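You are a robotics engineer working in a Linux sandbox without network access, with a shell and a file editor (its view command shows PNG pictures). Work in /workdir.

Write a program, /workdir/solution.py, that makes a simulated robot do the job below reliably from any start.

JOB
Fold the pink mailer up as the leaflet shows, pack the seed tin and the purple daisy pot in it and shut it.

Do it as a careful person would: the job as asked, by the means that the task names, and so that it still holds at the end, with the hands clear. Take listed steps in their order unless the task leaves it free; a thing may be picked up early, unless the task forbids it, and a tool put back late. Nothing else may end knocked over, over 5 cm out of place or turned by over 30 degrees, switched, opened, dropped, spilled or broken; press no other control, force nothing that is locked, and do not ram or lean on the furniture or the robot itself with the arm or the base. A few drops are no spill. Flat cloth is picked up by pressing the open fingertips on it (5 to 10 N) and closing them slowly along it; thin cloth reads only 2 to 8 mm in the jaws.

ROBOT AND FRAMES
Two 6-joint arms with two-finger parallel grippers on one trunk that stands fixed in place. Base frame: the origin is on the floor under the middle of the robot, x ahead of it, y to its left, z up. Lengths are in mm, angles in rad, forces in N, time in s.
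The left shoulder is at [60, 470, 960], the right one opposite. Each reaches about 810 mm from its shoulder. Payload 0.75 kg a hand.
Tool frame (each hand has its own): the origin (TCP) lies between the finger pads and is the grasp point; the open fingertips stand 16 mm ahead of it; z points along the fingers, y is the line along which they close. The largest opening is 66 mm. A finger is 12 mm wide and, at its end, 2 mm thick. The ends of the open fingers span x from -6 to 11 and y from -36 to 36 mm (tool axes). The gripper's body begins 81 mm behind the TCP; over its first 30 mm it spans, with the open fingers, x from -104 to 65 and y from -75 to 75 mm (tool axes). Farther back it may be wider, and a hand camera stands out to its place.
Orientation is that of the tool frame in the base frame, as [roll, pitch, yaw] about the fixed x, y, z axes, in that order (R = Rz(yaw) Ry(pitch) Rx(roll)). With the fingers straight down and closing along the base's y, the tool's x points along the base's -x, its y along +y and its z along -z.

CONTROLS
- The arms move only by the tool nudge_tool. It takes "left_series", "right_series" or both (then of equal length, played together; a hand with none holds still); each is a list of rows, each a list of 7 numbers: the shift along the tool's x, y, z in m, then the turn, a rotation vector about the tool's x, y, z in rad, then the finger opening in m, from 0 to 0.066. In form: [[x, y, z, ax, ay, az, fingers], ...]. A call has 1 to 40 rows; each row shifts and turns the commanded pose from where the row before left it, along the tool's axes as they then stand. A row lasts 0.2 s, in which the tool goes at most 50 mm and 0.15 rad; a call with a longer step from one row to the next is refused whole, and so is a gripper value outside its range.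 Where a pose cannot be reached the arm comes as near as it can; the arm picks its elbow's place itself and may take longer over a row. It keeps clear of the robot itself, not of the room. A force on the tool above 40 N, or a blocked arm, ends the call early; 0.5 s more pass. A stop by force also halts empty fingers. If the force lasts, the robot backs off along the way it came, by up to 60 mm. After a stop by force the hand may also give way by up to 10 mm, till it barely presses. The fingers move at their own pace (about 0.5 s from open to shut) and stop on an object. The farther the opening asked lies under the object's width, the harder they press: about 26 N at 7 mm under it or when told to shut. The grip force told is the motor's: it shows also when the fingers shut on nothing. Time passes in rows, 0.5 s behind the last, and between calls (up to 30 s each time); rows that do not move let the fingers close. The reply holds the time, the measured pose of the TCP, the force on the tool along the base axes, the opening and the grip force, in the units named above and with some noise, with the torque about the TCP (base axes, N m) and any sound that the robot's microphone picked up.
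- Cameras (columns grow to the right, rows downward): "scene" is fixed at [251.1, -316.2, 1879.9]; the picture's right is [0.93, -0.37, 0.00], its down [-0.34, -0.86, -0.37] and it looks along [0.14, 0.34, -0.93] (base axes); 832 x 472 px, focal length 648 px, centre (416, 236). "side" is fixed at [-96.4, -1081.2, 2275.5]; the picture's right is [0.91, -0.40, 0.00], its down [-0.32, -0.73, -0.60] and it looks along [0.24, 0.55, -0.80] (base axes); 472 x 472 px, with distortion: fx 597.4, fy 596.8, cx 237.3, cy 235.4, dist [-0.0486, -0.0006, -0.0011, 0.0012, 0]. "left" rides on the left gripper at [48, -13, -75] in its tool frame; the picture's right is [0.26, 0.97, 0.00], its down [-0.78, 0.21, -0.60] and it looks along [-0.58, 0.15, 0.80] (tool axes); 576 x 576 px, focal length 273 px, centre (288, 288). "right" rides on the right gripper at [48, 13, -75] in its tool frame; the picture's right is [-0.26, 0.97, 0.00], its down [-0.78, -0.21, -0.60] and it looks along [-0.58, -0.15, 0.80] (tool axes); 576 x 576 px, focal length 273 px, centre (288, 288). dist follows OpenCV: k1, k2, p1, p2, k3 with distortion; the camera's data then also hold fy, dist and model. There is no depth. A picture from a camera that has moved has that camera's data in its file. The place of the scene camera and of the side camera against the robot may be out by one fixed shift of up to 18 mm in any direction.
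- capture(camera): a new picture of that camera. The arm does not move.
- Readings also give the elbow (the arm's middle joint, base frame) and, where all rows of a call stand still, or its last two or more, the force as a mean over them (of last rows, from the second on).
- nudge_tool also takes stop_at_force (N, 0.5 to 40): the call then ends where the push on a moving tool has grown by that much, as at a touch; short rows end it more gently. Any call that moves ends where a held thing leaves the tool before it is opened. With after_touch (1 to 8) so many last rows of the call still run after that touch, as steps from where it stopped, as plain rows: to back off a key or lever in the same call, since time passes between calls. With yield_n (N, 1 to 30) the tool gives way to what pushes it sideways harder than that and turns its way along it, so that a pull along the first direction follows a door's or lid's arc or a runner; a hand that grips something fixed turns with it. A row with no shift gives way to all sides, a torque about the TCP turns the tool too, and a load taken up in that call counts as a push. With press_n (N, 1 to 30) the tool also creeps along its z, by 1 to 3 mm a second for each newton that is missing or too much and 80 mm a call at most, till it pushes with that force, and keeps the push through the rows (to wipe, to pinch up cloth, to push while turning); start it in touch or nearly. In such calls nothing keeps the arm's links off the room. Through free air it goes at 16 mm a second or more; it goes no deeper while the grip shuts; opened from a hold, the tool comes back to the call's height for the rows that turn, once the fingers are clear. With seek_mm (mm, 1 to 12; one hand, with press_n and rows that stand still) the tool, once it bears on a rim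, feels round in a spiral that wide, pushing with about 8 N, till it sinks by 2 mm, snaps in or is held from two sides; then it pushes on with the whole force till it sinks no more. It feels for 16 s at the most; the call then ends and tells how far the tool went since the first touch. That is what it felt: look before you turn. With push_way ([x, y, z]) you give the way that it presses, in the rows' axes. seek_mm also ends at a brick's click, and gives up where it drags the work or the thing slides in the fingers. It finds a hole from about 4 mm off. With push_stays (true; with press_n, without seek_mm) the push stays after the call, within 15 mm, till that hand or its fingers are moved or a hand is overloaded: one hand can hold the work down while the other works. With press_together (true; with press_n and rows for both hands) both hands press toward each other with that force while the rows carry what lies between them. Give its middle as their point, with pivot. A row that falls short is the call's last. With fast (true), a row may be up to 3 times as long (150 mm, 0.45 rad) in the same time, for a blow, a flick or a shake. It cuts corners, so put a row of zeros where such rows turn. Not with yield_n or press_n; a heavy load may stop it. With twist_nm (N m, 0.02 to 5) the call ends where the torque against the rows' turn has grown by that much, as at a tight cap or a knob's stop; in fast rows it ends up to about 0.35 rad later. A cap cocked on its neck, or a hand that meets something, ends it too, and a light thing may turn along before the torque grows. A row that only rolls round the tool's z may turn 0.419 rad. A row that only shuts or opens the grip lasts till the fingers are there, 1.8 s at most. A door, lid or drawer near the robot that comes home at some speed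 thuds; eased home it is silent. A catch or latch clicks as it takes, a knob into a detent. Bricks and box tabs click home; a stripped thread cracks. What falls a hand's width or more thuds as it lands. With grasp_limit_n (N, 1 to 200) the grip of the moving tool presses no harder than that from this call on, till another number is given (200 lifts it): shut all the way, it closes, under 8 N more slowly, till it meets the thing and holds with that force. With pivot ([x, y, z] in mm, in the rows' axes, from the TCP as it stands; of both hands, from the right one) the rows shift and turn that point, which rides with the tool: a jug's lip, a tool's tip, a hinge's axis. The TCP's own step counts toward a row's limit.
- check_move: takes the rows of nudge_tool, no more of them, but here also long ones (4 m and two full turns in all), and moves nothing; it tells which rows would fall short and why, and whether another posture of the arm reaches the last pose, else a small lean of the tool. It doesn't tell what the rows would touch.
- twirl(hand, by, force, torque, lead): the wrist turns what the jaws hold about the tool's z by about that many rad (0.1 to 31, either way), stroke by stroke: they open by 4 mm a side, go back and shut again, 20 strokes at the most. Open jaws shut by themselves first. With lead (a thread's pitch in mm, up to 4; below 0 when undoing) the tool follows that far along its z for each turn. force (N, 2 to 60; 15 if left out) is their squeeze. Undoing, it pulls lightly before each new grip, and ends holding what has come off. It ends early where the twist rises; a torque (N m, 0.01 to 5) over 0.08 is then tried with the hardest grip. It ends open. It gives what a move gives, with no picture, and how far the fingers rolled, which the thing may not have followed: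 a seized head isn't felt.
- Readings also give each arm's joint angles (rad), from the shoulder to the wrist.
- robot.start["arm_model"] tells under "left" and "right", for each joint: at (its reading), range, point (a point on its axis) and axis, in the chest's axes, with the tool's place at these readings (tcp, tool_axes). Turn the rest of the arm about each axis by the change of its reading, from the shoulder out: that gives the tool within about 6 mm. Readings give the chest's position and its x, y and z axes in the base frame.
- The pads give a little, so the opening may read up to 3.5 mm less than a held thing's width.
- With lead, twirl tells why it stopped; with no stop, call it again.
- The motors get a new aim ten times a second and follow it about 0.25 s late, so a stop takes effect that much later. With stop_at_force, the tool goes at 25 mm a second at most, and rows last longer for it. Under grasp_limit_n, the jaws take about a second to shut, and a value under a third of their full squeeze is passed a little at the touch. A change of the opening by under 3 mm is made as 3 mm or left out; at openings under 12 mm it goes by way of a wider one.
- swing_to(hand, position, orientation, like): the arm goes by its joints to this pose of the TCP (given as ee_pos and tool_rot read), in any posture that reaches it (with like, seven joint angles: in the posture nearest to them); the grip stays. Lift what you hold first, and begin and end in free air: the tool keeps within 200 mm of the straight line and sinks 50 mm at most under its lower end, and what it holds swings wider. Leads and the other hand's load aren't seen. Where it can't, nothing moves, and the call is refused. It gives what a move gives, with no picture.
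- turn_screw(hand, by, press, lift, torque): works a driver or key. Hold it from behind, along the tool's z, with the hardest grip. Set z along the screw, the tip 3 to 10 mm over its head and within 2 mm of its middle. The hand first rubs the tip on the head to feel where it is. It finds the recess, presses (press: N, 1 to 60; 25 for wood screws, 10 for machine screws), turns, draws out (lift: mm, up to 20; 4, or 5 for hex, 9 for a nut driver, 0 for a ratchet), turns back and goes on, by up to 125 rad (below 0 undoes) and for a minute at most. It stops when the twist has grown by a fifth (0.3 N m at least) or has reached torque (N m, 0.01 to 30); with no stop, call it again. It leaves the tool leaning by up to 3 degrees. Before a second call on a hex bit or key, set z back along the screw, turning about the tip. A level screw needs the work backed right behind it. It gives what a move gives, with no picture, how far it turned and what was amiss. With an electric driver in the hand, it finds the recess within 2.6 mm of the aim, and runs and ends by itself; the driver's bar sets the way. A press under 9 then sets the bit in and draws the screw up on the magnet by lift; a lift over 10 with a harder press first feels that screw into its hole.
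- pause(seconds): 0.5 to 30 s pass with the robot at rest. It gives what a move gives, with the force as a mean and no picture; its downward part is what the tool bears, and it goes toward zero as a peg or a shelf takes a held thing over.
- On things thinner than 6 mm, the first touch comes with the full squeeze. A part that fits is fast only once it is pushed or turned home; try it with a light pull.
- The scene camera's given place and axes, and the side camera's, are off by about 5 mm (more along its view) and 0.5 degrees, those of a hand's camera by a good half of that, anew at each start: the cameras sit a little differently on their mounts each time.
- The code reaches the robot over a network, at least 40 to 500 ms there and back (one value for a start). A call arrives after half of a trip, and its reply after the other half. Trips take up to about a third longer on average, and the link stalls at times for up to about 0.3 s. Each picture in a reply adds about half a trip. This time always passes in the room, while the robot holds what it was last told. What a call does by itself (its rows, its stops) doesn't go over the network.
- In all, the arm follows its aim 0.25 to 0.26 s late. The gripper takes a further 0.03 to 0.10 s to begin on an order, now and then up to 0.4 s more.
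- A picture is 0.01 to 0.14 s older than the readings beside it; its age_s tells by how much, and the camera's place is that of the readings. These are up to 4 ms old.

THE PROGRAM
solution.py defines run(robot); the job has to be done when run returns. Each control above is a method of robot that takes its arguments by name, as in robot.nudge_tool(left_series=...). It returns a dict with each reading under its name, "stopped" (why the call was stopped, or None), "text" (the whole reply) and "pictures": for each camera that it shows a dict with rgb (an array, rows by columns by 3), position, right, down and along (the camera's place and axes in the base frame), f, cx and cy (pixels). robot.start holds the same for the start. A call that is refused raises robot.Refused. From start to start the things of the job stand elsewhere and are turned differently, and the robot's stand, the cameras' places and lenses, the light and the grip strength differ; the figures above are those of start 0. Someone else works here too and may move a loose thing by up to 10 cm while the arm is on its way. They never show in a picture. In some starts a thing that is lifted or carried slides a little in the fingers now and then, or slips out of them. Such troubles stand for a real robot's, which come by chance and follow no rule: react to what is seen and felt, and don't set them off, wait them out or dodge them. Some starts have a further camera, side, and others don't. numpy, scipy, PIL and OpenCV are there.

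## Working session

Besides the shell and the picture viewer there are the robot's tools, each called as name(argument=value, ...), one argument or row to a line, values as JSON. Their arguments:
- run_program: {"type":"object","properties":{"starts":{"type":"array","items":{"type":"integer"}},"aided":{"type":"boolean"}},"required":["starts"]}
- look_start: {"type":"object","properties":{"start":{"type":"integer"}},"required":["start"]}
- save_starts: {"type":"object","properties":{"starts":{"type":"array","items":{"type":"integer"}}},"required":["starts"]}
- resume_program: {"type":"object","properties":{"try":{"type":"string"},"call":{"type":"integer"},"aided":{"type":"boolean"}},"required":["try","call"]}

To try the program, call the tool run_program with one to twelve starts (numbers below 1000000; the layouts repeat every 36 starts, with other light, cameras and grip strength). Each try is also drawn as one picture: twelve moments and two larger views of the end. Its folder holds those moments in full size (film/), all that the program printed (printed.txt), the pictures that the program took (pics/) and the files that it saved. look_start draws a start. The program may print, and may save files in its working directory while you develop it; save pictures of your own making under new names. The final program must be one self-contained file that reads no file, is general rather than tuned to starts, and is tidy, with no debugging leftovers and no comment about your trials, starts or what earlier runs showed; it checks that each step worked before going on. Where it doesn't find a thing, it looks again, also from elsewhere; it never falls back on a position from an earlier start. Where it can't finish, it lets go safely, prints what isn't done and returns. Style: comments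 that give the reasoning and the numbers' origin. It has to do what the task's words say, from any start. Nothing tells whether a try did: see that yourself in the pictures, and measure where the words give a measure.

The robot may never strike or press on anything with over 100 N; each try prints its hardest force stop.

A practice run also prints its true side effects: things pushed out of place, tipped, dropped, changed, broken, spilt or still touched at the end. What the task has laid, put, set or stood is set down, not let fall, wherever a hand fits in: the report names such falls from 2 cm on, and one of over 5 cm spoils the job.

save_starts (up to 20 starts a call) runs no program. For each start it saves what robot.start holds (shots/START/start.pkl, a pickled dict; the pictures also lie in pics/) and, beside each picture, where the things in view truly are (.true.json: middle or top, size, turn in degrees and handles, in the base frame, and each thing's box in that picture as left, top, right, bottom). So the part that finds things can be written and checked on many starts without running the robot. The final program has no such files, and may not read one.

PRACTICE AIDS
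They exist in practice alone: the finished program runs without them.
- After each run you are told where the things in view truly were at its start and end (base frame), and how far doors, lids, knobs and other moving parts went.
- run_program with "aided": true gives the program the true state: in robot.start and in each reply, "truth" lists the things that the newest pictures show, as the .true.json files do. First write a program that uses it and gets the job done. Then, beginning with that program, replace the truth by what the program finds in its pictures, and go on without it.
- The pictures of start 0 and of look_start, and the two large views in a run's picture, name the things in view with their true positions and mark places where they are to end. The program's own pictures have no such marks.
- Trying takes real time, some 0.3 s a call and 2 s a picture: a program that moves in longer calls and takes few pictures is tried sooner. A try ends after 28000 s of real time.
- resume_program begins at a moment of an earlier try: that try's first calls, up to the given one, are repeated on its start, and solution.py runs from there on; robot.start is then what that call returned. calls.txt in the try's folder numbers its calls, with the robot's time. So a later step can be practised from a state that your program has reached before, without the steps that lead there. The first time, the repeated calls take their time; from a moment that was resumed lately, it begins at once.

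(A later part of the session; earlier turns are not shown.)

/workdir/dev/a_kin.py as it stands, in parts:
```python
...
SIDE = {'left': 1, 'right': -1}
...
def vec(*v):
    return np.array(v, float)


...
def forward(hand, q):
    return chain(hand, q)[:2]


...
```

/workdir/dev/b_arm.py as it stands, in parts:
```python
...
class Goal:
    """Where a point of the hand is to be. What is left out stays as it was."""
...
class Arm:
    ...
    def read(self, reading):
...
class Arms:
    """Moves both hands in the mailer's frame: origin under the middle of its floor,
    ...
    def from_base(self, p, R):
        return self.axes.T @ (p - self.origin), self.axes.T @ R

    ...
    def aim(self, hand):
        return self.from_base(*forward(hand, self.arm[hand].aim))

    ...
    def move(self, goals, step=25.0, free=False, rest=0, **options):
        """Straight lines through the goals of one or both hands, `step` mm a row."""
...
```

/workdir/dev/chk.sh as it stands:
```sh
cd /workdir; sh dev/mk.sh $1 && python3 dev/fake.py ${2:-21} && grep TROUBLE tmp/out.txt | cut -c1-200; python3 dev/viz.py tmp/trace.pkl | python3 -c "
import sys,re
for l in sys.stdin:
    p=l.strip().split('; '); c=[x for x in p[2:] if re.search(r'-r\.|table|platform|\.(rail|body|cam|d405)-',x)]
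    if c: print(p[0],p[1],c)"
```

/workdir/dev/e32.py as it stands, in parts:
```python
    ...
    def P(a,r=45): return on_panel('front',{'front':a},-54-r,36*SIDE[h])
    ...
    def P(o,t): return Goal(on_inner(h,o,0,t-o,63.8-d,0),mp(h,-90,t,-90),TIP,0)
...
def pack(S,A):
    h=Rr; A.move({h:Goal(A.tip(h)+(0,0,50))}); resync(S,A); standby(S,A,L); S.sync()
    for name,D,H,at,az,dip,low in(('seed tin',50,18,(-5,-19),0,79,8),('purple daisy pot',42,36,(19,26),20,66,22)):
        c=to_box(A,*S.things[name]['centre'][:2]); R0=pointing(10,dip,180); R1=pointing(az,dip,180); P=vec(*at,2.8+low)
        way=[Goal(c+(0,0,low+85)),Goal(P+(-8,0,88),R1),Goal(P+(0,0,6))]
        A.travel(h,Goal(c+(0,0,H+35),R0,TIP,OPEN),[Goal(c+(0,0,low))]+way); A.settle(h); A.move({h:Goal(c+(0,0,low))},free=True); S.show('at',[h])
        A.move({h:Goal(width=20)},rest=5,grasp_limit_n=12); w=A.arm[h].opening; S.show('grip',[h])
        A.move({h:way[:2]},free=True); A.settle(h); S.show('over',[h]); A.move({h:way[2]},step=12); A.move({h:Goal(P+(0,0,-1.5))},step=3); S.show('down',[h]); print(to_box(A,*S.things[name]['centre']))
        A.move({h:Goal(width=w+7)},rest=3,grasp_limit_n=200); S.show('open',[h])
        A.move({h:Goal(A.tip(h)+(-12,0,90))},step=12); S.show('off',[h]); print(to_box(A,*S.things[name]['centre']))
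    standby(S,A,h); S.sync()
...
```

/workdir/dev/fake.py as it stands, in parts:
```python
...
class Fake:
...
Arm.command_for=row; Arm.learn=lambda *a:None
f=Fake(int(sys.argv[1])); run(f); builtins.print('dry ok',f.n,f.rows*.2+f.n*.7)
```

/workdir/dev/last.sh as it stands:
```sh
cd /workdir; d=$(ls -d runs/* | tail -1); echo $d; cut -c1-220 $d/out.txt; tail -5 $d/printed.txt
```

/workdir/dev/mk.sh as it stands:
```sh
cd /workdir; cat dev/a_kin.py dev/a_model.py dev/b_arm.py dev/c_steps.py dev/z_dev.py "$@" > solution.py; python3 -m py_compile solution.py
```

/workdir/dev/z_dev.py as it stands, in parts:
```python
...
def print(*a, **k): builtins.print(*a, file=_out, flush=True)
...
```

resume_program(
  try="054_start21",
  call=299,
  aided=true,
)

```text
start 21: the program ran to its end; ended at 737 s after 33 calls; force stops 0; side effects: gift box lid is still touched; picture: runs/055_start21/film.png
truly, at the start (base frame, mm): pink mailer middle [344.0, 71.0, 741.0], turned -89.0 degrees; seed tin middle [460.0, -129.0, 749.0], turned 55.0 degrees; pink mailer inside top [348.0, 71.0, 743.0], turned -89.0 degrees; purple daisy pot middle [611.0, -109.0, 758.0], turned -142.0 degrees; pink mailer left back ear middle [427.0, 176.0, 741.0], turned to 0.0 degrees (shut 90.0, open 0.0); pink mailer left outer wall middle [342.0, 187.0, 741.0], turned to -0.0 degrees (shut 90.0, open 0.0); pink mailer left wall top middle [341.0, 223.0, 741.0], turned to 0.0 degrees (shut 90.0, open 0.0); pink mailer back wall middle [430.0, 73.0, 741.0], turned to -0.0 degrees (shut 90.0, open 0.0); pink mailer left inner wall middle [341.0, 258.0, 741.0], turned to 0.0 degrees (shut 90.0, open 0.0); pink mailer left front ear middle [257.0, 174.0, 741.0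], turned to -0.0 degrees (shut 90.0, open 0.0); pink mailer left lid wing middle [514.0, 170.0, 741.0], turned to 0.0 degrees (shut 90.0, open 0.0); pink mailer front wall middle [258.0, 70.0, 741.0], turned to -0.0 degrees (shut 90.0, open 0.0); pink mailer lid middle [515.0, 74.0, 741.0], turned to -0.0 degrees (shut 90.0, open 0.0); pink mailer right back ear middle [430.0, -31.0, 741.0], turned to 0.0 degrees (shut 90.0, open 0.0); pink mailer right outer wall middle [345.0, -45.0, 741.0], turned to -0.0 degrees (shut 90.0, open 0.0); pink mailer right lid wing middle [517.0, -22.0, 741.0], turned to 0.0 degrees (shut 90.0, open 0.0)
truly, at the end (base frame, mm): pink mailer middle [234.0, 233.0, 747.0], turned -88.0 degrees; seed tin middle [384.0, 40.0, 749.0], turned 45.0 degrees; pink mailer inside top [238.0, 233.0, 748.0], turned -88.0 degrees; purple daisy pot middle [445.0, 75.0, 758.0], turned -57.0 degrees; pink mailer tuck flap middle [332.0, 237.0, 934.0], turned to 1.4 degrees (shut 90.0, open 0.0); pink mailer lid middle [309.0, 236.0, 856.0], turned to -11.7 degrees (shut 90.0, open 0.0); pink mailer left lid wing middle [307.0, 332.0, 856.0], turned to -3.6 degrees (shut 90.0, open 0.0); pink mailer right lid wing middle [313.0, 140.0, 856.0], turned to -1.3 degrees (shut 90.0, open 0.0); pink mailer back wall middle [291.0, 235.0, 774.0], turned to 90.3 degrees (shut 90.0, open 0.0); pink mailer left wall top middle [237.0, 313.0, 812.0], turned to 81.3 degrees (shut 90.0, open 0.0); pink mailer left back ear middle [264.0, 314.0, 775.0], turned to 89.5 degrees (shut 90.0, open 0.0); pink mailer left inner wall middle [235.0, 310.0, 781.0], turned to 98.0 degrees (shut 90.0, open 0.0); pink mailer left outer wall middle [234.0, 317.0, 779.0],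 turned to 89.6 degrees (shut 90.0, open 0.0); pink mailer right wall top middle [243.0, 153.0, 812.0], turned to 81.2 degrees (shut 90.0, open 0.0); pink mailer right back ear middle [270.0, 154.0, 775.0], turned to 89.5 degrees (shut 90.0, open 0.0); pink mailer right inner wall middle [240.0, 157.0, 781.0], turned to 98.1 degrees (shut 90.0, open 0.0)
truly, parts that move: pink mailer left back ear turns from 90 (shut) to 0 (open) degrees: 0 at the start, 0 to 89.5 on the way, 89.5 at the end; pink mailer left outer wall turns from 90 (shut) to 0 (open) degrees: -0 at the start, -0 to 89.6 on the way, 89.6 at the end; pink mailer left wall top turns from 90 (shut) to 0 (open) degrees: 0 at the start, 0 to 81.5 on the way, 81.3 at the end; pink mailer back wall turns from 90 (shut) to 0 (open) degrees: -0 at the start, -0 to 90.7 on the way, 90.3 at the end; pink mailer left inner wall turns from 90 (shut) to 0 (open) degrees: 0 at the start, 0 to 98 on the way, 98 at the end; pink mailer left front ear turns from 90 (shut) to 0 (open) degrees: -0 at the start, -0 to 89.5 on the way, 89.5 at the end; pink mailer left lid wing turns from 90 (shut) to 0 (open) degrees: 0 at the start, -21 to 0 on the way, -3.6 at the end; pink mailer front wall turns from 90 (shut) to 0 (open) degrees: -0 at the start, -0 to 90.3 on the way, 90.2 at the end
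```

```bash
cd /workdir; sh dev/last.sh | cut -c1-220
```

```text
runs/055_start21
-- pack
308 at |r [ 134.4 -251.3    9.3] e[ 1.  -1.3  1.3] F[2 2 3] box[0 0 1] -0 0 front=90 back=89 lid=-10 LO=90 LT=81 LI=98 LFE=90 LBE=90 RO=90 RT=81 RI=98 RFE=90 RBE=90 RW=-1
309 grip |r [ 133.9 -251.3    6.5] e[ 0.5 -1.4 -1.5] F[1 0 4] w49.0 box[0 0 1] -0 0
313 over |r [ 17.2 -44.4  97.6] e[ 30.2 -25.4  -1.2] F[ -1 -14   4] w48.8 box[-42 110   3] 8 1 back=91 lid=-2 LW=-21 RW=13
315 down |r [ -4.9 -12.5  14.2] e[0.1 6.5 4.9] F[0 1 3] w49.0 box[-147  176   54] 6 37 front=125 lid=-3 LW=-4 RO=66 RW=-1
[ -3.6 -11.9  16. ]
316 open |r [ -4.4 -13.4  12.8] e[0.6 5.6 3.5] F[2 2 2] w56.0 box[-147  176   54] 7 38 RO=65
317 off |r [-20.3  -7.9 104.3] e[-3.8  5.5  1.6] F[ 1  1 -4] w56.0 box[-126  164    8] 11 7 front=98 back=90 LO=89 RO=90 RW=-2
[ -3.7 -12.9   9. ]
322 at |r [ 215.6 -172.1   21.5] e[-1.3 -0.7 -0.5] F[2 2 2] box[-126  164    8] 11 7 front=97 LO=90 RO=91
323 grip |r [ 213.7 -174.6   15. ] e[-3.1 -3.2 -7. ] F[-4 -2  1] w40.5 box[-126  164    8] 11 7
327 over |r [ 10.2  24.2 106.8] e[-0.8 -1.8 -6. ] F[ -7 -12  -1] w40.5 box[-127  173    7] 9 6 lid=-4 LO=89 RO=90 RW=-1
329 down |r [38.3 23.9 40.3] e[19.3 -2.1 17. ] F[ 0 -5  8] w40.5 box[-147  182   21] 3 19 front=109 lid=-14 tuck=5 LO=90 RO=89 RW=-11
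[43.  25.1 42. ]
330 open |r [38.6 24.4 39.9] e[19.6 -1.6 16.6] F[6 4 9] w47.5 box[-147  182   21] 3 19 tuck=6
331 off |r [ 26.2  26.6 133.7] e[-0.4  2.2  3.8] F[ 0  0 -4] w47.5 box[-145  186    7] -0 6 front=96 lid=-12 tuck=1 RO=90 RW=-1
[58.8 19.5 18. ]
CHECKPOINT pack 332
-- flapsL
332 TROUBLE the left arm cannot reach [315.  333.8 965.6] |l [116.2  29.7 151.4] e[1.  0.3 1.4] F[0 0 1] |r [ 118.4 -398.9  150.3] e[1.2 1.7 0.3] F[ 6  3 -2] box[0 0 7] -0 5
```

```bash
cd /workdir; python3 - <<'E'
s=open('dev/fake.py').read()
s=s.replace("f=Fake(int(sys.argv[1]))","""V={'__name__':'v'}; exec(open('/workdir/dev/viz.py').read(),V); _play=Arms.play
def play(s,tracks,free=False,*a,**k):
    hit={}
    for h in (tracks if free is True else free or ()):
        for q,w,_ in tracks[h][:-1:2]:
            hands={o:(*s.aim(o),s.arm[o].width) for o in SIDE}; hands[h]=(*s.from_base(*forward(h,q)),w)
            for c in V['contacts'](dict(ang=s.robot.ang,hands=hands,frame=(s.axes,s.origin)),1):
                n,d=c.rsplit(' ',1)
                if n[0]==h[0] and 'floor' not in n or '-r.' in n: hit[n]=min(hit.get(n,99),int(d))
    hit={k:v for k,v in hit.items() if v<5}
    if hit: builtins.print('PATH',s.robot.n+1,hit)
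    return _play(s,tracks,free,*a,**k)
Arms.play=play
f=Fake(int(sys.argv[1]))""")
open('dev/fake.py','w').write(s)
s=open('dev/e32.py').read()
s=s.replace("way=[Goal(c+(0,0,low+85)),Goal(P+(-8,0,88),R1),Goal(P+(0,0,6))]","way=[Goal(c+(0,0,45)+(0,-20,0)),Goal(vec(90,-235,70)),Goal(vec(-30,-200,100),R1),Goal(vec(-30,P[1],85+low)),Goal(P+(-8,0,78)),Goal(P+(0,0,6))]").replace("A.move({h:way[:2]},free=True)","A.move({h:way[:-1]},free=True)").replace("A.move({h:way[2]},step=12)","A.move({h:way[-1]},step=12)")
open('dev/e32.py','w').write(s)
E
sh dev/chk.sh dev/e32.py | cut -c1-250
```

```text
PATH 304 {'r.fing-1-right wing': -3}
PATH 305 {'r.fing-1-right wing': -4}
PATH 365 {'r.fing+1-tuck': -15, 'r.fing-1-tuck': -16}
dry ok 64 140.8
363 90 ['r.rail-tuck 2']
364 pressed ['r.rail-tuck 2']
```

```bash
cd /workdir; ls; ls dev; wc -l dev/*.py | tail -60
```

```text
__pycache__
dev
pics
runs
shots
solution.py
start0
tmp
a_kin.py
a_model.py
b_arm.py
bot1.py
bot2.py
c_steps.py
card0.py
chk.sh
e1.py
e10.py
e11.py
e12.py
e13.py
e14.py
e15.py
e16.py
e17.py
e18.py
e19.py
e2.py
e20.py
e21.py
e22.py
e23.py
e24.py
e25.py
e26.py
e27.py
e28.py
e29.py
e3.py
e30.py
e31.py
e32.py
e4.py
e5.py
e6.py
e7.py
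e8.py
e9.py
end.py
fake.py
kin0.py
last.sh
lib0.py
lib1.py
mk.sh
mont.py
qs.py
srch.py
viz.py
z_dev.py
   105 dev/a_kin.py
    65 dev/a_model.py
   317 dev/b_arm.py
    82 dev/bot1.py
   105 dev/bot2.py
   125 dev/c_steps.py
    84 dev/card0.py
    22 dev/e1.py
    22 dev/e10.py
    19 dev/e11.py
    29 dev/e12.py
    27 dev/e13.py
     3 dev/e14.py
    23 dev/e15.py
    28 dev/e16.py
    68 dev/e17.py
    82 dev/e18.py
    84 dev/e19.py
    17 dev/e2.py
    94 dev/e20.py
   109 dev/e21.py
   168 dev/e22.py
   193 dev/e23.py
   202 dev/e24.py
   236 dev/e25.py
   258 dev/e26.py
   273 dev/e27.py
   297 dev/e28.py
   310 dev/e29.py
    14 dev/e3.py
   317 dev/e30.py
   344 dev/e31.py
   392 dev/e32.py
    15 dev/e4.py
    17 dev/e5.py
    12 dev/e6.py
    23 dev/e7.py
    27 dev/e8.py
    19 dev/e9.py
     5 dev/end.py
    43 dev/fake.py
    19 dev/kin0.py
    70 dev/lib0.py
    21 dev/lib1.py
    10 dev/mont.py
     3 dev/qs.py
    45 dev/srch.py
    65 dev/viz.py
    81 dev/z_dev.py
  4989 total
```

```bash
cd /workdir; cat dev/a_kin.py dev/a_model.py dev/b_arm.py
```

```text
import re

import cv2
import numpy as np
from scipy.spatial.distance import cdist
from scipy.spatial.transform import Rotation

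SIDE = {'left': 1, 'right': -1}
OTHER = {'left': 'right', 'right': 'left'}
TABLE = 740.0


def vec(*v):
    return np.array(v, float)


def unit(v):
    return np.asarray(v, float) / np.linalg.norm(v)


def turn(v):
    """Rotation matrix of a rotation vector."""
    return cv2.Rodrigues(np.asarray(v, float))[0]


def turn_of(R):
    return Rotation.from_matrix(R).as_rotvec()


def yawed(a):
    return turn((0, 0, a))


def pointing(azimuth, dip, roll=0.0):
    """Tool axes for fingers that point along a compass direction, `dip` degrees
    below level. At roll 0 the jaws close level and the hand camera is underneath."""
    return yawed(np.radians(azimuth)) @ turn((0, np.radians(90 + dip), 0)) @ yawed(np.radians(roll))


UPPER_ARM, FOREARM, HAND = vec(60, 0, 300), 300.0, 200.0
JOINT_RANGE = np.array([[-3.054, 3.054], [-1.815, 1.221], [0.035, 3.106],
                        [-3.054, 3.054], [-1.832, 2.199], [-3.054, 3.054]])
WRIST_TO_TOOL = np.array([[0, 0, 1], [0, 1, 0], [-1, 0, 0.]])


def shoulder(hand):
    return vec(60, 470 * SIDE[hand], 960)


def chain(hand, q):
    """TCP, tool axes, and a point on and the direction of each joint's axis."""
    s = SIDE[hand]
    R1 = yawed(-s * q[0])
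    R2 = R1 @ turn((0, q[1], 0))
    R3 = R2 @ turn((0, q[2] - np.pi / 2, 0))
    R4 = R3 @ turn((-s * q[3], 0, 0))
    R5 = R4 @ turn((0, q[4], 0))
    R = R5 @ turn((-s * q[5], 0, 0)) @ WRIST_TO_TOOL
    base = shoulder(hand)
    elbow = base + R2 @ UPPER_ARM
    wrist = elbow + FOREARM * R3[:, 0]
    points = np.array([base, base, elbow, wrist, wrist, wrist])
    axes = np.array([-s * R1[:, 2], R2[:, 1], R3[:, 1], -s * R4[:, 0], R5[:, 1], -s * R[:, 2]])
    return wrist + HAND * R[:, 2], R, points, axes


def forward(hand, q):
    return chain(hand, q)[:2]


def reach_to(hand, wrist):
    """The first three joints for this place of the wrist; None if it is too far."""
    d = wrist - shoulder(hand)
    far, upper = np.linalg.norm(d), np.linalg.norm(UPPER_ARM)
    if far > upper + FOREARM - 0.01:
        return None
    bend = np.arctan2(UPPER_ARM[0], UPPER_ARM[2])
    return vec(-SIDE[hand] * np.arctan2(d[1], d[0]),
               np.pi / 2 - np.arctan2(d[2], np.hypot(d[0], d[1])) - bend
               - np.arccos((upper ** 2 + far ** 2 - FOREARM ** 2) / (2 * upper * far)),
               np.pi + bend - np.arccos((upper ** 2 + FOREARM ** 2 - far ** 2) / (2 * upper * FOREARM)))


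def postures(hand, p, R):
    """Both wrist postures that put the TCP at this pose; none if it is too far."""
    s, q = SIDE[hand], reach_to(hand, p - HAND * R[:, 2])
    if q is None:
        return []
    M = (yawed(-s * q[0]) @ turn((0, q[1] + q[2] - np.pi / 2, 0))).T @ R @ WRIST_TO_TOOL.T
    a, b, c = np.arctan2(M[1, 0], -M[2, 0]), np.arccos(np.clip(M[0, 0], -1, 1)), np.arctan2(M[0, 1], M[0, 2])
    return [vec(*q, wrap(-s * (a + k)), b * sign, wrap(-s * (c + k))) for k, sign in ((0, 1), (np.pi, -1))]


def wrap(a):
    return (a + np.pi) % (2 * np.pi) - np.pi


def nearest_posture(hand, p, R, near):
    """The posture for this pose that the arm comes to from `near` without a jump."""
    options = [near + wrap(q - near) for q in postures(hand, p, R)]
    return min(options, key=lambda q: abs(q - near).sum()) if options else None


def in_range(q, margin=0.0):
    return bool((q > JOINT_RANGE[:, 0] + margin).all() and (q < JOINT_RANGE[:, 1] - margin).all())


# ---------------------------------------------------------------- the mailer

CARD = 2.8


def mirrored(half):
    return half + [(u, -v) for u, v in half[::-1]]


def die_line():
    """Each panel of the flat blank: its parent, a point on its crease, the axis it folds
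    up about and its outline. The mailer's frame has its origin on the table under the
    middle of the floor, u toward the lid, v to the left and z up."""
    panels = {
        'floor': (None, None, None, mirrored([(-54, 83.4), (54, 83.4)])),
        'front': ('floor', (-54, 0), (0, 1), mirrored([(-108.2, 0.1), (-111, 7), (-118.2, 10), (-118.2, 79.85), (-54, 79.85)])),
        'back': ('floor', (54, 0), (0, -1), mirrored([(54, 79.85), (119, 79.85)])),
        'lid': ('back', (119, 0), (0, -1), mirrored([(119, 72), (223.7, 72)])),
        'tuck': ('lid', (223.7, 0), (0, -1), mirrored([(223.7, 67.8), (261.4, 67.8), (271.4, 65.1), (279.2, 58.5), (283.1, 48.5)]))}
    ear = [(56.5, 79.85), (56.5, 124.5), (61, 130.2), (101.3, 130.2), (115.3, 105), (116.7, 79.85)]
    wing = [(121.5, 72), (123.4, 82.6), (126.8, 91.2), (134.7, 102.7), (146.8, 114.6), (165.9, 128.5), (197.8, 128.4), (217.8, 72)]
    for side, s in SIDE.items():
        for name, parent, outline in (
                ('outer', 'floor', [(-55.6, 83.4), (-55.6, 148.2), (55.6, 148.2), (55.6, 83.4)]),
                ('top', side + ' outer', [(-51.6, 148.2), (-51.5, 155.1), (51.5, 155.1), (51.6, 148.2)]),
                ('inner', side + ' top', [(-51.5, 155.1), (-48.5, 218.9), (48.5, 218.9), (51.5, 155.1)]),
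                ('front ear', 'front', [(-u, v) for u, v in ear]), ('back ear', 'back', ear), ('wing', 'lid', wing)):
            panels[f'{side} {name}'] = (parent, (0, s * outline[0][1]), (s, 0), [(u, s * v) for u, v in outline])
    return panels


PANELS = die_line()


def panel_poses(angles):
    """For each panel the turn and shift that take a flat point (u, v, height over the
    card's middle) to its place when the creases are folded by `angles` (degrees)."""
    poses = {'floor': (np.eye(3), vec(0, 0, CARD / 2))}
    for name, (parent, point, axis, _) in PANELS.items():
        if parent:
            R, t = poses[parent]
            Q, c = turn(np.radians(angles.get(name, 0)) * vec(*axis, 0)), vec(*point, 0)
            poses[name] = (R @ Q, R @ (c - Q @ c) + t)
    return poses


def on_panel(name, angles, u, v, height=0.0):
    R, t = panel_poses(angles)[name]
    return R @ vec(u, v, height) + t


def panel_grid(outline, step):
    """Points spread over a panel and along its rim."""
    corners = np.array(outline, np.float32)
    (u0, v0), (u1, v1) = corners.min(0), corners.max(0)
    points = [p for p in np.mgrid[u0:u1:step, v0:v1:step].reshape(2, -1).T
              if cv2.pointPolygonTest(corners, (float(p[0]), float(p[1])), True) > step / 3]
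    for a, b in zip(corners, np.roll(corners, -1, 0)):
        points += list(np.linspace(a, b, int(np.linalg.norm(b - a) / step) + 1, endpoint=False))
    return np.c_[np.array(points), np.zeros(len(points))]


COARSE = {name: panel_grid(panel[3], 22) for name, panel in PANELS.items()}


# ---------------------------------------------------------------- moving the arms

# Points of the hand in tool axes. The fingertips end 16 mm ahead of the TCP and
# their middle is 2.5 mm off its x.
TIP = vec(2.5, 0, 15.5)
OPEN = 66.0
# Joint stiffness in N m/rad, from how far the command must lead to give a push.
STIFFNESS = vec(68, 330, 290, 30, 70, 20)
# The hand as balls (x, y, z, radius) in tool axes: fingers, rail, body and both cameras.
HAND_BALLS = np.array([(2, y, z, r) for s in (-1, 1) for y, z, r in ((34 * s, 10, 7), (40 * s, -12, 15), (44 * s, -45, 26), (56 * s, -82, 26))]
                      + [(2, 0, 10, 7), (2, 0, -15, 18), (0, 0, -50, 30), (0, 0, -110, 48), (0, 0, -180, 48),
                         (42, 0, -82, 26), (-62, 0, -108, 32), (-103, 0, -108, 32)], float)
PLATFORM = (175.0, 840.0)       # the robot's own platform lies behind this x and below this z


def arm_balls(hand, q):
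    """Hand and forearm as balls in the base frame."""
    p, R, points, _ = chain(hand, q)
    return np.vstack([np.c_[HAND_BALLS[:, :3] @ R.T + p, HAND_BALLS[:, 3]],
                      np.c_[np.linspace(points[3], points[2], 6), np.full(6, 45)]])


class Trouble(Exception):
    """A step did not go as it should."""


def pad_tip(y, width=OPEN):
    """The inner edge of the fingertip on the tool's +y (1) or -y (-1) side."""
    return TIP + vec(0, y * width / 2, 0)


class Goal:
    """Where a point of the hand is to be. What is left out stays as it was."""

    def __init__(self, point=None, axes=None, tip=None, width=None, push=None):
        self.point, self.axes, self.tip, self.width, self.push = point, axes, tip, width, push


def joint_lag(hand, q):
    """Middle and half width (rad) of the band by which each joint trails its command:
    gravity droops the shoulder and elbow, and friction grows with their load."""
    p, R, points, axes = chain(hand, q)
    weights = (((points[1] + points[2]) / 2, 7.8, 1), ((points[2] + points[3]) / 2, 6.9, 2),
               (points[3] + 90 * R[:, 2], 9.8, 5))
    load = np.zeros(6)
    for place, newtons, last in weights:
        arms = place - points[:last + 1]
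        load[:last + 1] += newtons / 1000 * (arms[:, 0] * axes[:last + 1, 1] - arms[:, 1] * axes[:last + 1, 0])
    middle = -load * vec(0, 2.7, 2.0, 9, 9, 0)
    half = vec(2.4, 2.0, 2.0, 3.5, 4.0, 3.0) + abs(load) * vec(0, 1.7, 1.7, 0, 0, 0)
    return middle / 1000, half / 1000


class Arm:
    """One arm: what it reads, what it was told, and where it is meant to be."""

    def __init__(self, hand, reading):
        self.hand = hand
        self.offset = np.zeros(6)       # true joint angles less their readings
        self.trim = np.zeros((2, 6))    # lag beyond the model, going down and going up
        self.tip = TIP
        self.read(reading)
        self.width = float(np.clip(self.opening, 0, OPEN))
        self.start_from(self.measured)

    def read(self, reading):
        h = self.hand
        p = np.array(reading[h + '_ee_pos'], float)
        R = Rotation.from_euler('xyz', reading[h + '_tool_rot']).as_matrix()
        q = np.delete(np.array(reading[h + '_joint angles'], float), 2)
        for _ in range(2):              # the pose reading is steadier than the joint readings
            at, axes_now, points, axes = chain(h, q)
            J = np.hstack([np.cross(axes, at - points) / 200, axes])
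            q = q + np.linalg.solve(J @ J.T + 1e-3 * np.eye(6), J @ np.r_[(p - at) / 200, turn_of(R @ axes_now.T)])
        self.measured, self.q = (p, R), q
        self.opening = reading[h + '_width']
        self.force = np.array(reading[h + '_contact_force'], float)

    def start_from(self, commanded):
        self.commanded = commanded
        self.q_told = nearest_posture(self.hand, *commanded, self.q)
        self.aim = self.q + self.offset
        self.way = np.zeros(6)
        self.push = np.zeros(3)

    def pose(self):
        return forward(self.hand, self.q + self.offset)

    def command_for(self, q, width, push):
        """The pose to command so that the true joints come to q, pushing with this force."""
        self.way = np.clip(self.way + (q - self.aim) / 0.0007, -1, 1)
        middle, half = joint_lag(self.hand, q)
        p, R, points, axes = chain(self.hand, q)
        torque = np.cross(axes, p + R @ self.tip - points) @ push / 1000
        up = (self.way + 1) / 2
        self.q_told = (q - self.offset + middle + half * self.way + torque / STIFFNESS
                       + up * self.trim[1] + (1 - up) * self.trim[0])
        if not in_range(self.q_told):
            raise Trouble(f'the {self.hand} arm cannot take that pose {q}')
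        self.aim, self.width, self.push = q, width, push
        return (*forward(self.hand, self.q_told), width)

    def learn(self, q_before):
        """After a move through free air, a joint that moved shows its real lag."""
        middle, half = joint_lag(self.hand, self.q)
        for j in range(6):
            if abs(self.way[j]) == 1 and (self.q[j] - q_before[j]) * self.way[j] > 0.001:
                side = int(self.way[j] > 0)
                extra = self.q_told[j] - self.q[j] - middle[j] - half[j] * self.way[j]
                self.trim[side, j] += 0.6 * (np.clip(extra, -0.012, 0.012) - self.trim[side, j])


class Arms:
    """Moves both hands in the mailer's frame: origin under the middle of its floor,
    u toward the lid, v to the left, z up from the table."""

    def __init__(self, robot):
        self.robot = robot
        self.arm = {h: Arm(h, robot.start) for h in SIDE}
        self.axes, self.origin = np.eye(3), vec(0, 0, TABLE)
        self.text = ''
        self.obstacles = lambda: np.zeros((0, 4))

    def take(self, reply):
        for arm in self.arm.values():
            arm.read(reply)
        self.text = reply['text']
        return reply

    def to_base(self, p, R):
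        return self.origin + self.axes @ p, self.axes @ R

    def from_base(self, p, R):
        return self.axes.T @ (p - self.origin), self.axes.T @ R

    def pose(self, hand):
        return self.from_base(*self.arm[hand].pose())

    def aim(self, hand):
        return self.from_base(*forward(hand, self.arm[hand].aim))

    def tip(self, hand):
        p, R = self.pose(hand)
        return p + R @ self.arm[hand].tip

    def miss(self, hand):
        """How far the working point of the hand is from where it is meant to be."""
        p, R = self.aim(hand)
        return self.tip(hand) - p - R @ self.arm[hand].tip

    def swing(self, hand, p, R):
        """An absolute move in the base frame, after which the commanded pose is known exactly."""
        self.take(self.robot.swing_to(hand=hand, position=[float(x) for x in p],
                                      orientation=[float(x) for x in Rotation.from_matrix(R).as_euler('xyz')],
                                      like=np.insert(self.arm[hand].q, 2, 0).tolist()))
        self.arm[hand].start_from((p, R))

    def stations(self, hand, goals):
        """TCP, axes, opening and push at the start and at each goal."""
        arm = self.arm[hand]
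        out = [(*self.aim(hand), arm.width, self.axes.T @ arm.push)]
        for g in goals:
            p, R, width, push = out[-1]
            point = p + R @ (arm.tip if g.tip is None else g.tip) if g.point is None else vec(*g.point)
            arm.tip = arm.tip if g.tip is None else g.tip
            R = R if g.axes is None else g.axes
            out.append((point - R @ arm.tip, R, width if g.width is None else g.width,
                        push if g.push is None else vec(*g.push)))
        return out

    def move(self, goals, step=25.0, free=False, rest=0, **options):
        """Straight lines through the goals of one or both hands, `step` mm a row."""
        goals = {h: g if isinstance(g, list) else [g] for h, g in goals.items()}
        count = max(map(len, goals.values()))
        ways = {h: self.stations(h, g + [Goal()] * (count - len(g))) for h, g in goals.items()}
        tracks = {h: [] for h in ways}
        for i in range(count):
            n = 1
            for way in ways.values():
                (p0, R0, _, f0), (p1, R1, _, f1) = way[i:i + 2]
                n = max(n, np.linalg.norm(p1 - p0) / step, np.linalg.norm(turn_of(R0.T @ R1)) / 0.1,
                        np.linalg.norm(f1 - f0) / 5)
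            n = int(np.ceil(n - 1e-6))
            for h, way in ways.items():
                (p0, R0, w0, f0), (p1, R1, w1, f1) = way[i:i + 2]
                for t in np.arange(1, n + 1) / n:
                    near = tracks[h][-1][0] if tracks[h] else self.arm[h].aim
                    q = nearest_posture(h, *self.to_base(p0 + t * (p1 - p0), R0 @ turn(t * turn_of(R0.T @ R1))), near)
                    if q is None or not in_range(q - self.arm[h].offset, 0.015):
                        raise Trouble(f'the {h} arm cannot reach {p1} {q}')
                    tracks[h].append((q, w0 + t * (w1 - w0), self.axes @ (f0 + t * (f1 - f0))))
        return self.play(tracks, free, rest, **options)

    def posture_for(self, hand, goals):
        """Of the wrist's two postures for the first goal, the one from which all the goals
        are reached clear of the end stops; if both are, the nearer one."""
        arm, tip = self.arm[hand], self.arm[hand].tip
        poses = [self.to_base(p, R) for p, R, _, _ in self.stations(hand, goals)[1:]]
        arm.tip = tip
        options = []
        for first in postures(hand, *poses[0]):
            q, room = first, 0.25
            for pose in poses:
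                q = nearest_posture(hand, *pose, q)
                if q is None:
                    raise Trouble(f'the {hand} arm cannot reach {pose[0]}')
                room = min(room, (q - arm.offset - JOINT_RANGE[:, 0]).min(), (JOINT_RANGE[:, 1] - q + arm.offset).min())
            if room > 0.03:
                options.append((abs(first - arm.aim).sum() - 40 * room, first))
        if not options:
            raise Trouble(f'the {hand} arm cannot reach {poses[0][0]}')
        return min(options, key=lambda o: o[0])[1]

    def route(self, hand, end):
        """A clear way to these joint angles. The wrist goes in straight lines while its own
        joints turn evenly, which passes their straight posture without a whirl. Where the
        direct way is blocked, the wrist first draws back and comes in from a like place."""
        arm, s = self.arm[hand], SIDE[hand]
        other, things = arm_balls(OTHER[hand], self.arm[OTHER[hand]].aim), self.obstacles()

        def gaps(q):
            balls = arm_balls(hand, q)
            X, radius = balls[:, :3], balls[:, 3]
            return vec((X[:, 2] - TABLE - radius).min(),
                       (np.maximum(X[:, 0] - PLATFORM[0], X[:, 2] - PLATFORM[1]) - radius).min(),
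                       *[(cdist(X, o[:, :3]) - o[:, 3] - radius[:, None]).min() for o in (other, things)])

        wanted = np.minimum(vec(20, 10, 25, 20), np.minimum(gaps(arm.aim), gaps(end)) - 2)

        def leg(a, b):
            count = int(max(np.linalg.norm(b[:3] - a[:3]) / 25, abs(b[3:] - a[3:]).max() / 0.13)) + 1
            track = []
            for k in range(1, count + 1):
                at = a + (b - a) * k / count
                q = reach_to(hand, at[:3])
                if q is None or not in_range(np.r_[q, at[3:]] - arm.offset, 0.02) or (gaps(np.r_[q, at[3:]]) < wanted).any():
                    return None
                track.append(np.r_[q, at[3:]])
            return track

        first, last = (np.r_[chain(hand, q)[2][3], q[3:]] for q in (arm.aim, end))
        detours = [vec(x, s * y, z, 0, 0, 0) for x, y, z in (
            (0, 0, 0), (0, 0, 60), (0, 70, 30), (-60, 0, 60), (0, 0, 130), (-40, 90, 100), (-110, 30, 120),
            (0, 170, 60), (-40, 30, 220), (-90, 200, 180))]
        outs = [(first + d, leg(first, first + d)) for d in detours]
        ins = [(last + d, leg(last + d, last)) for d in detours]
        pairs = [(a, b) for a in outs for b in ins if a[1] and b[1]]
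        for (a, out), (b, back) in sorted(pairs, key=lambda p: len(p[0][1]) + len(p[1][1]) + np.linalg.norm((p[0][0] - p[1][0])[:3]) / 25):
            across = leg(a, b)
            if across:
                return out + across + back
        raise Trouble(f'no clear way for the {hand} arm')

    def travel(self, hand, goal, then=()):
        """Through free air to a goal, arriving in a posture that suits the goals after it."""
        track = self.route(hand, self.posture_for(hand, [goal, *then]))
        width = self.stations(hand, [goal])[1][2]
        return self.play({hand: [(q, width, np.zeros(3)) for q in track]}, True)

    def play(self, tracks, free=False, rest=0, **options):
        """Sends the tracks as rows. A call also ends where a panel slips from between the
        jaws, which is harmless here: both arms then go on from where they stand."""
        before = {h: self.arm[h].q for h in tracks}
        todo = [{h: self.arm[h].command_for(*s) for h, s in zip(tracks, stations)} for stations in zip(*tracks.values())]
        todo += todo[-1:] * rest
        slips = 0
        while todo:
            series, done = self.rows_for(todo)
            reply = self.take(self.robot.nudge_tool(**series, **options))
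            if not reply['stopped'] and 'approached as far' not in reply['text']:
                todo = todo[done[-1] + 1:]
            elif 'left the tool' in (reply['stopped'] or '') and slips < 6:
                slips += 1
                row = re.search(r'row (\d+)', reply['stopped'])
                held = {h: (*arm.commanded, arm.width) for h, arm in self.arm.items()}
                todo = [{**held, **stage} for stage in todo[done[int(row[1]) - 1 if row else -1]:]]
                for arm in self.arm.values():
                    arm.commanded = arm.measured
            else:
                for arm in self.arm.values():
                    arm.start_from(arm.measured)
                raise Trouble('a move ended early: ' + (reply['stopped'] or reply['text']))
        for h in tracks if free is True else free or ():
            self.arm[h].learn(before[h])
        return reply

    def rows_for(self, stages):
        """The rows of one call, and the stage that each belongs to. A call has at most 40
        rows, and none may shift the tool by over 50 mm or turn it by over 0.15 rad."""
        series, done = {h + '_series': [] for h in stages[0]}, []
        for i, stage in enumerate(stages):
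            steps = {}
            for h, (p, R, width) in stage.items():
                p0, R0 = self.arm[h].commanded
                steps[h] = (R0.T @ (p - p0) / 1000, turn_of(R0.T @ R), float(width) / 1000)
            n = int(max(max(np.linalg.norm(d) / 0.048, np.linalg.norm(a) / 0.145) for d, a, _ in steps.values())) + 1
            if len(done) + n > 40:
                break
            done += [i] * n
            for h, (d, a, width) in steps.items():
                series[h + '_series'] += [[*(d @ turn(a * k / n) / n).tolist(), *(a / n).tolist(), width] for k in range(n)]
                self.arm[h].commanded = stage[h][:2]
        return series, done

    def settle(self, *hands, within=0.8):
        """Takes out what is left of the lag; only for hands in free air."""
        for _ in range(3):
            off = [h for h in hands if np.linalg.norm(self.miss(h)) > within]
            if not off:
                break
            for h in off:
                arm = self.arm[h]
                error = arm.aim - arm.q - arm.offset
                arm.way = np.where(abs(error) > 0.0008, np.sign(error), arm.way)
            self.move({h: Goal() for h in off}, free=True)
```

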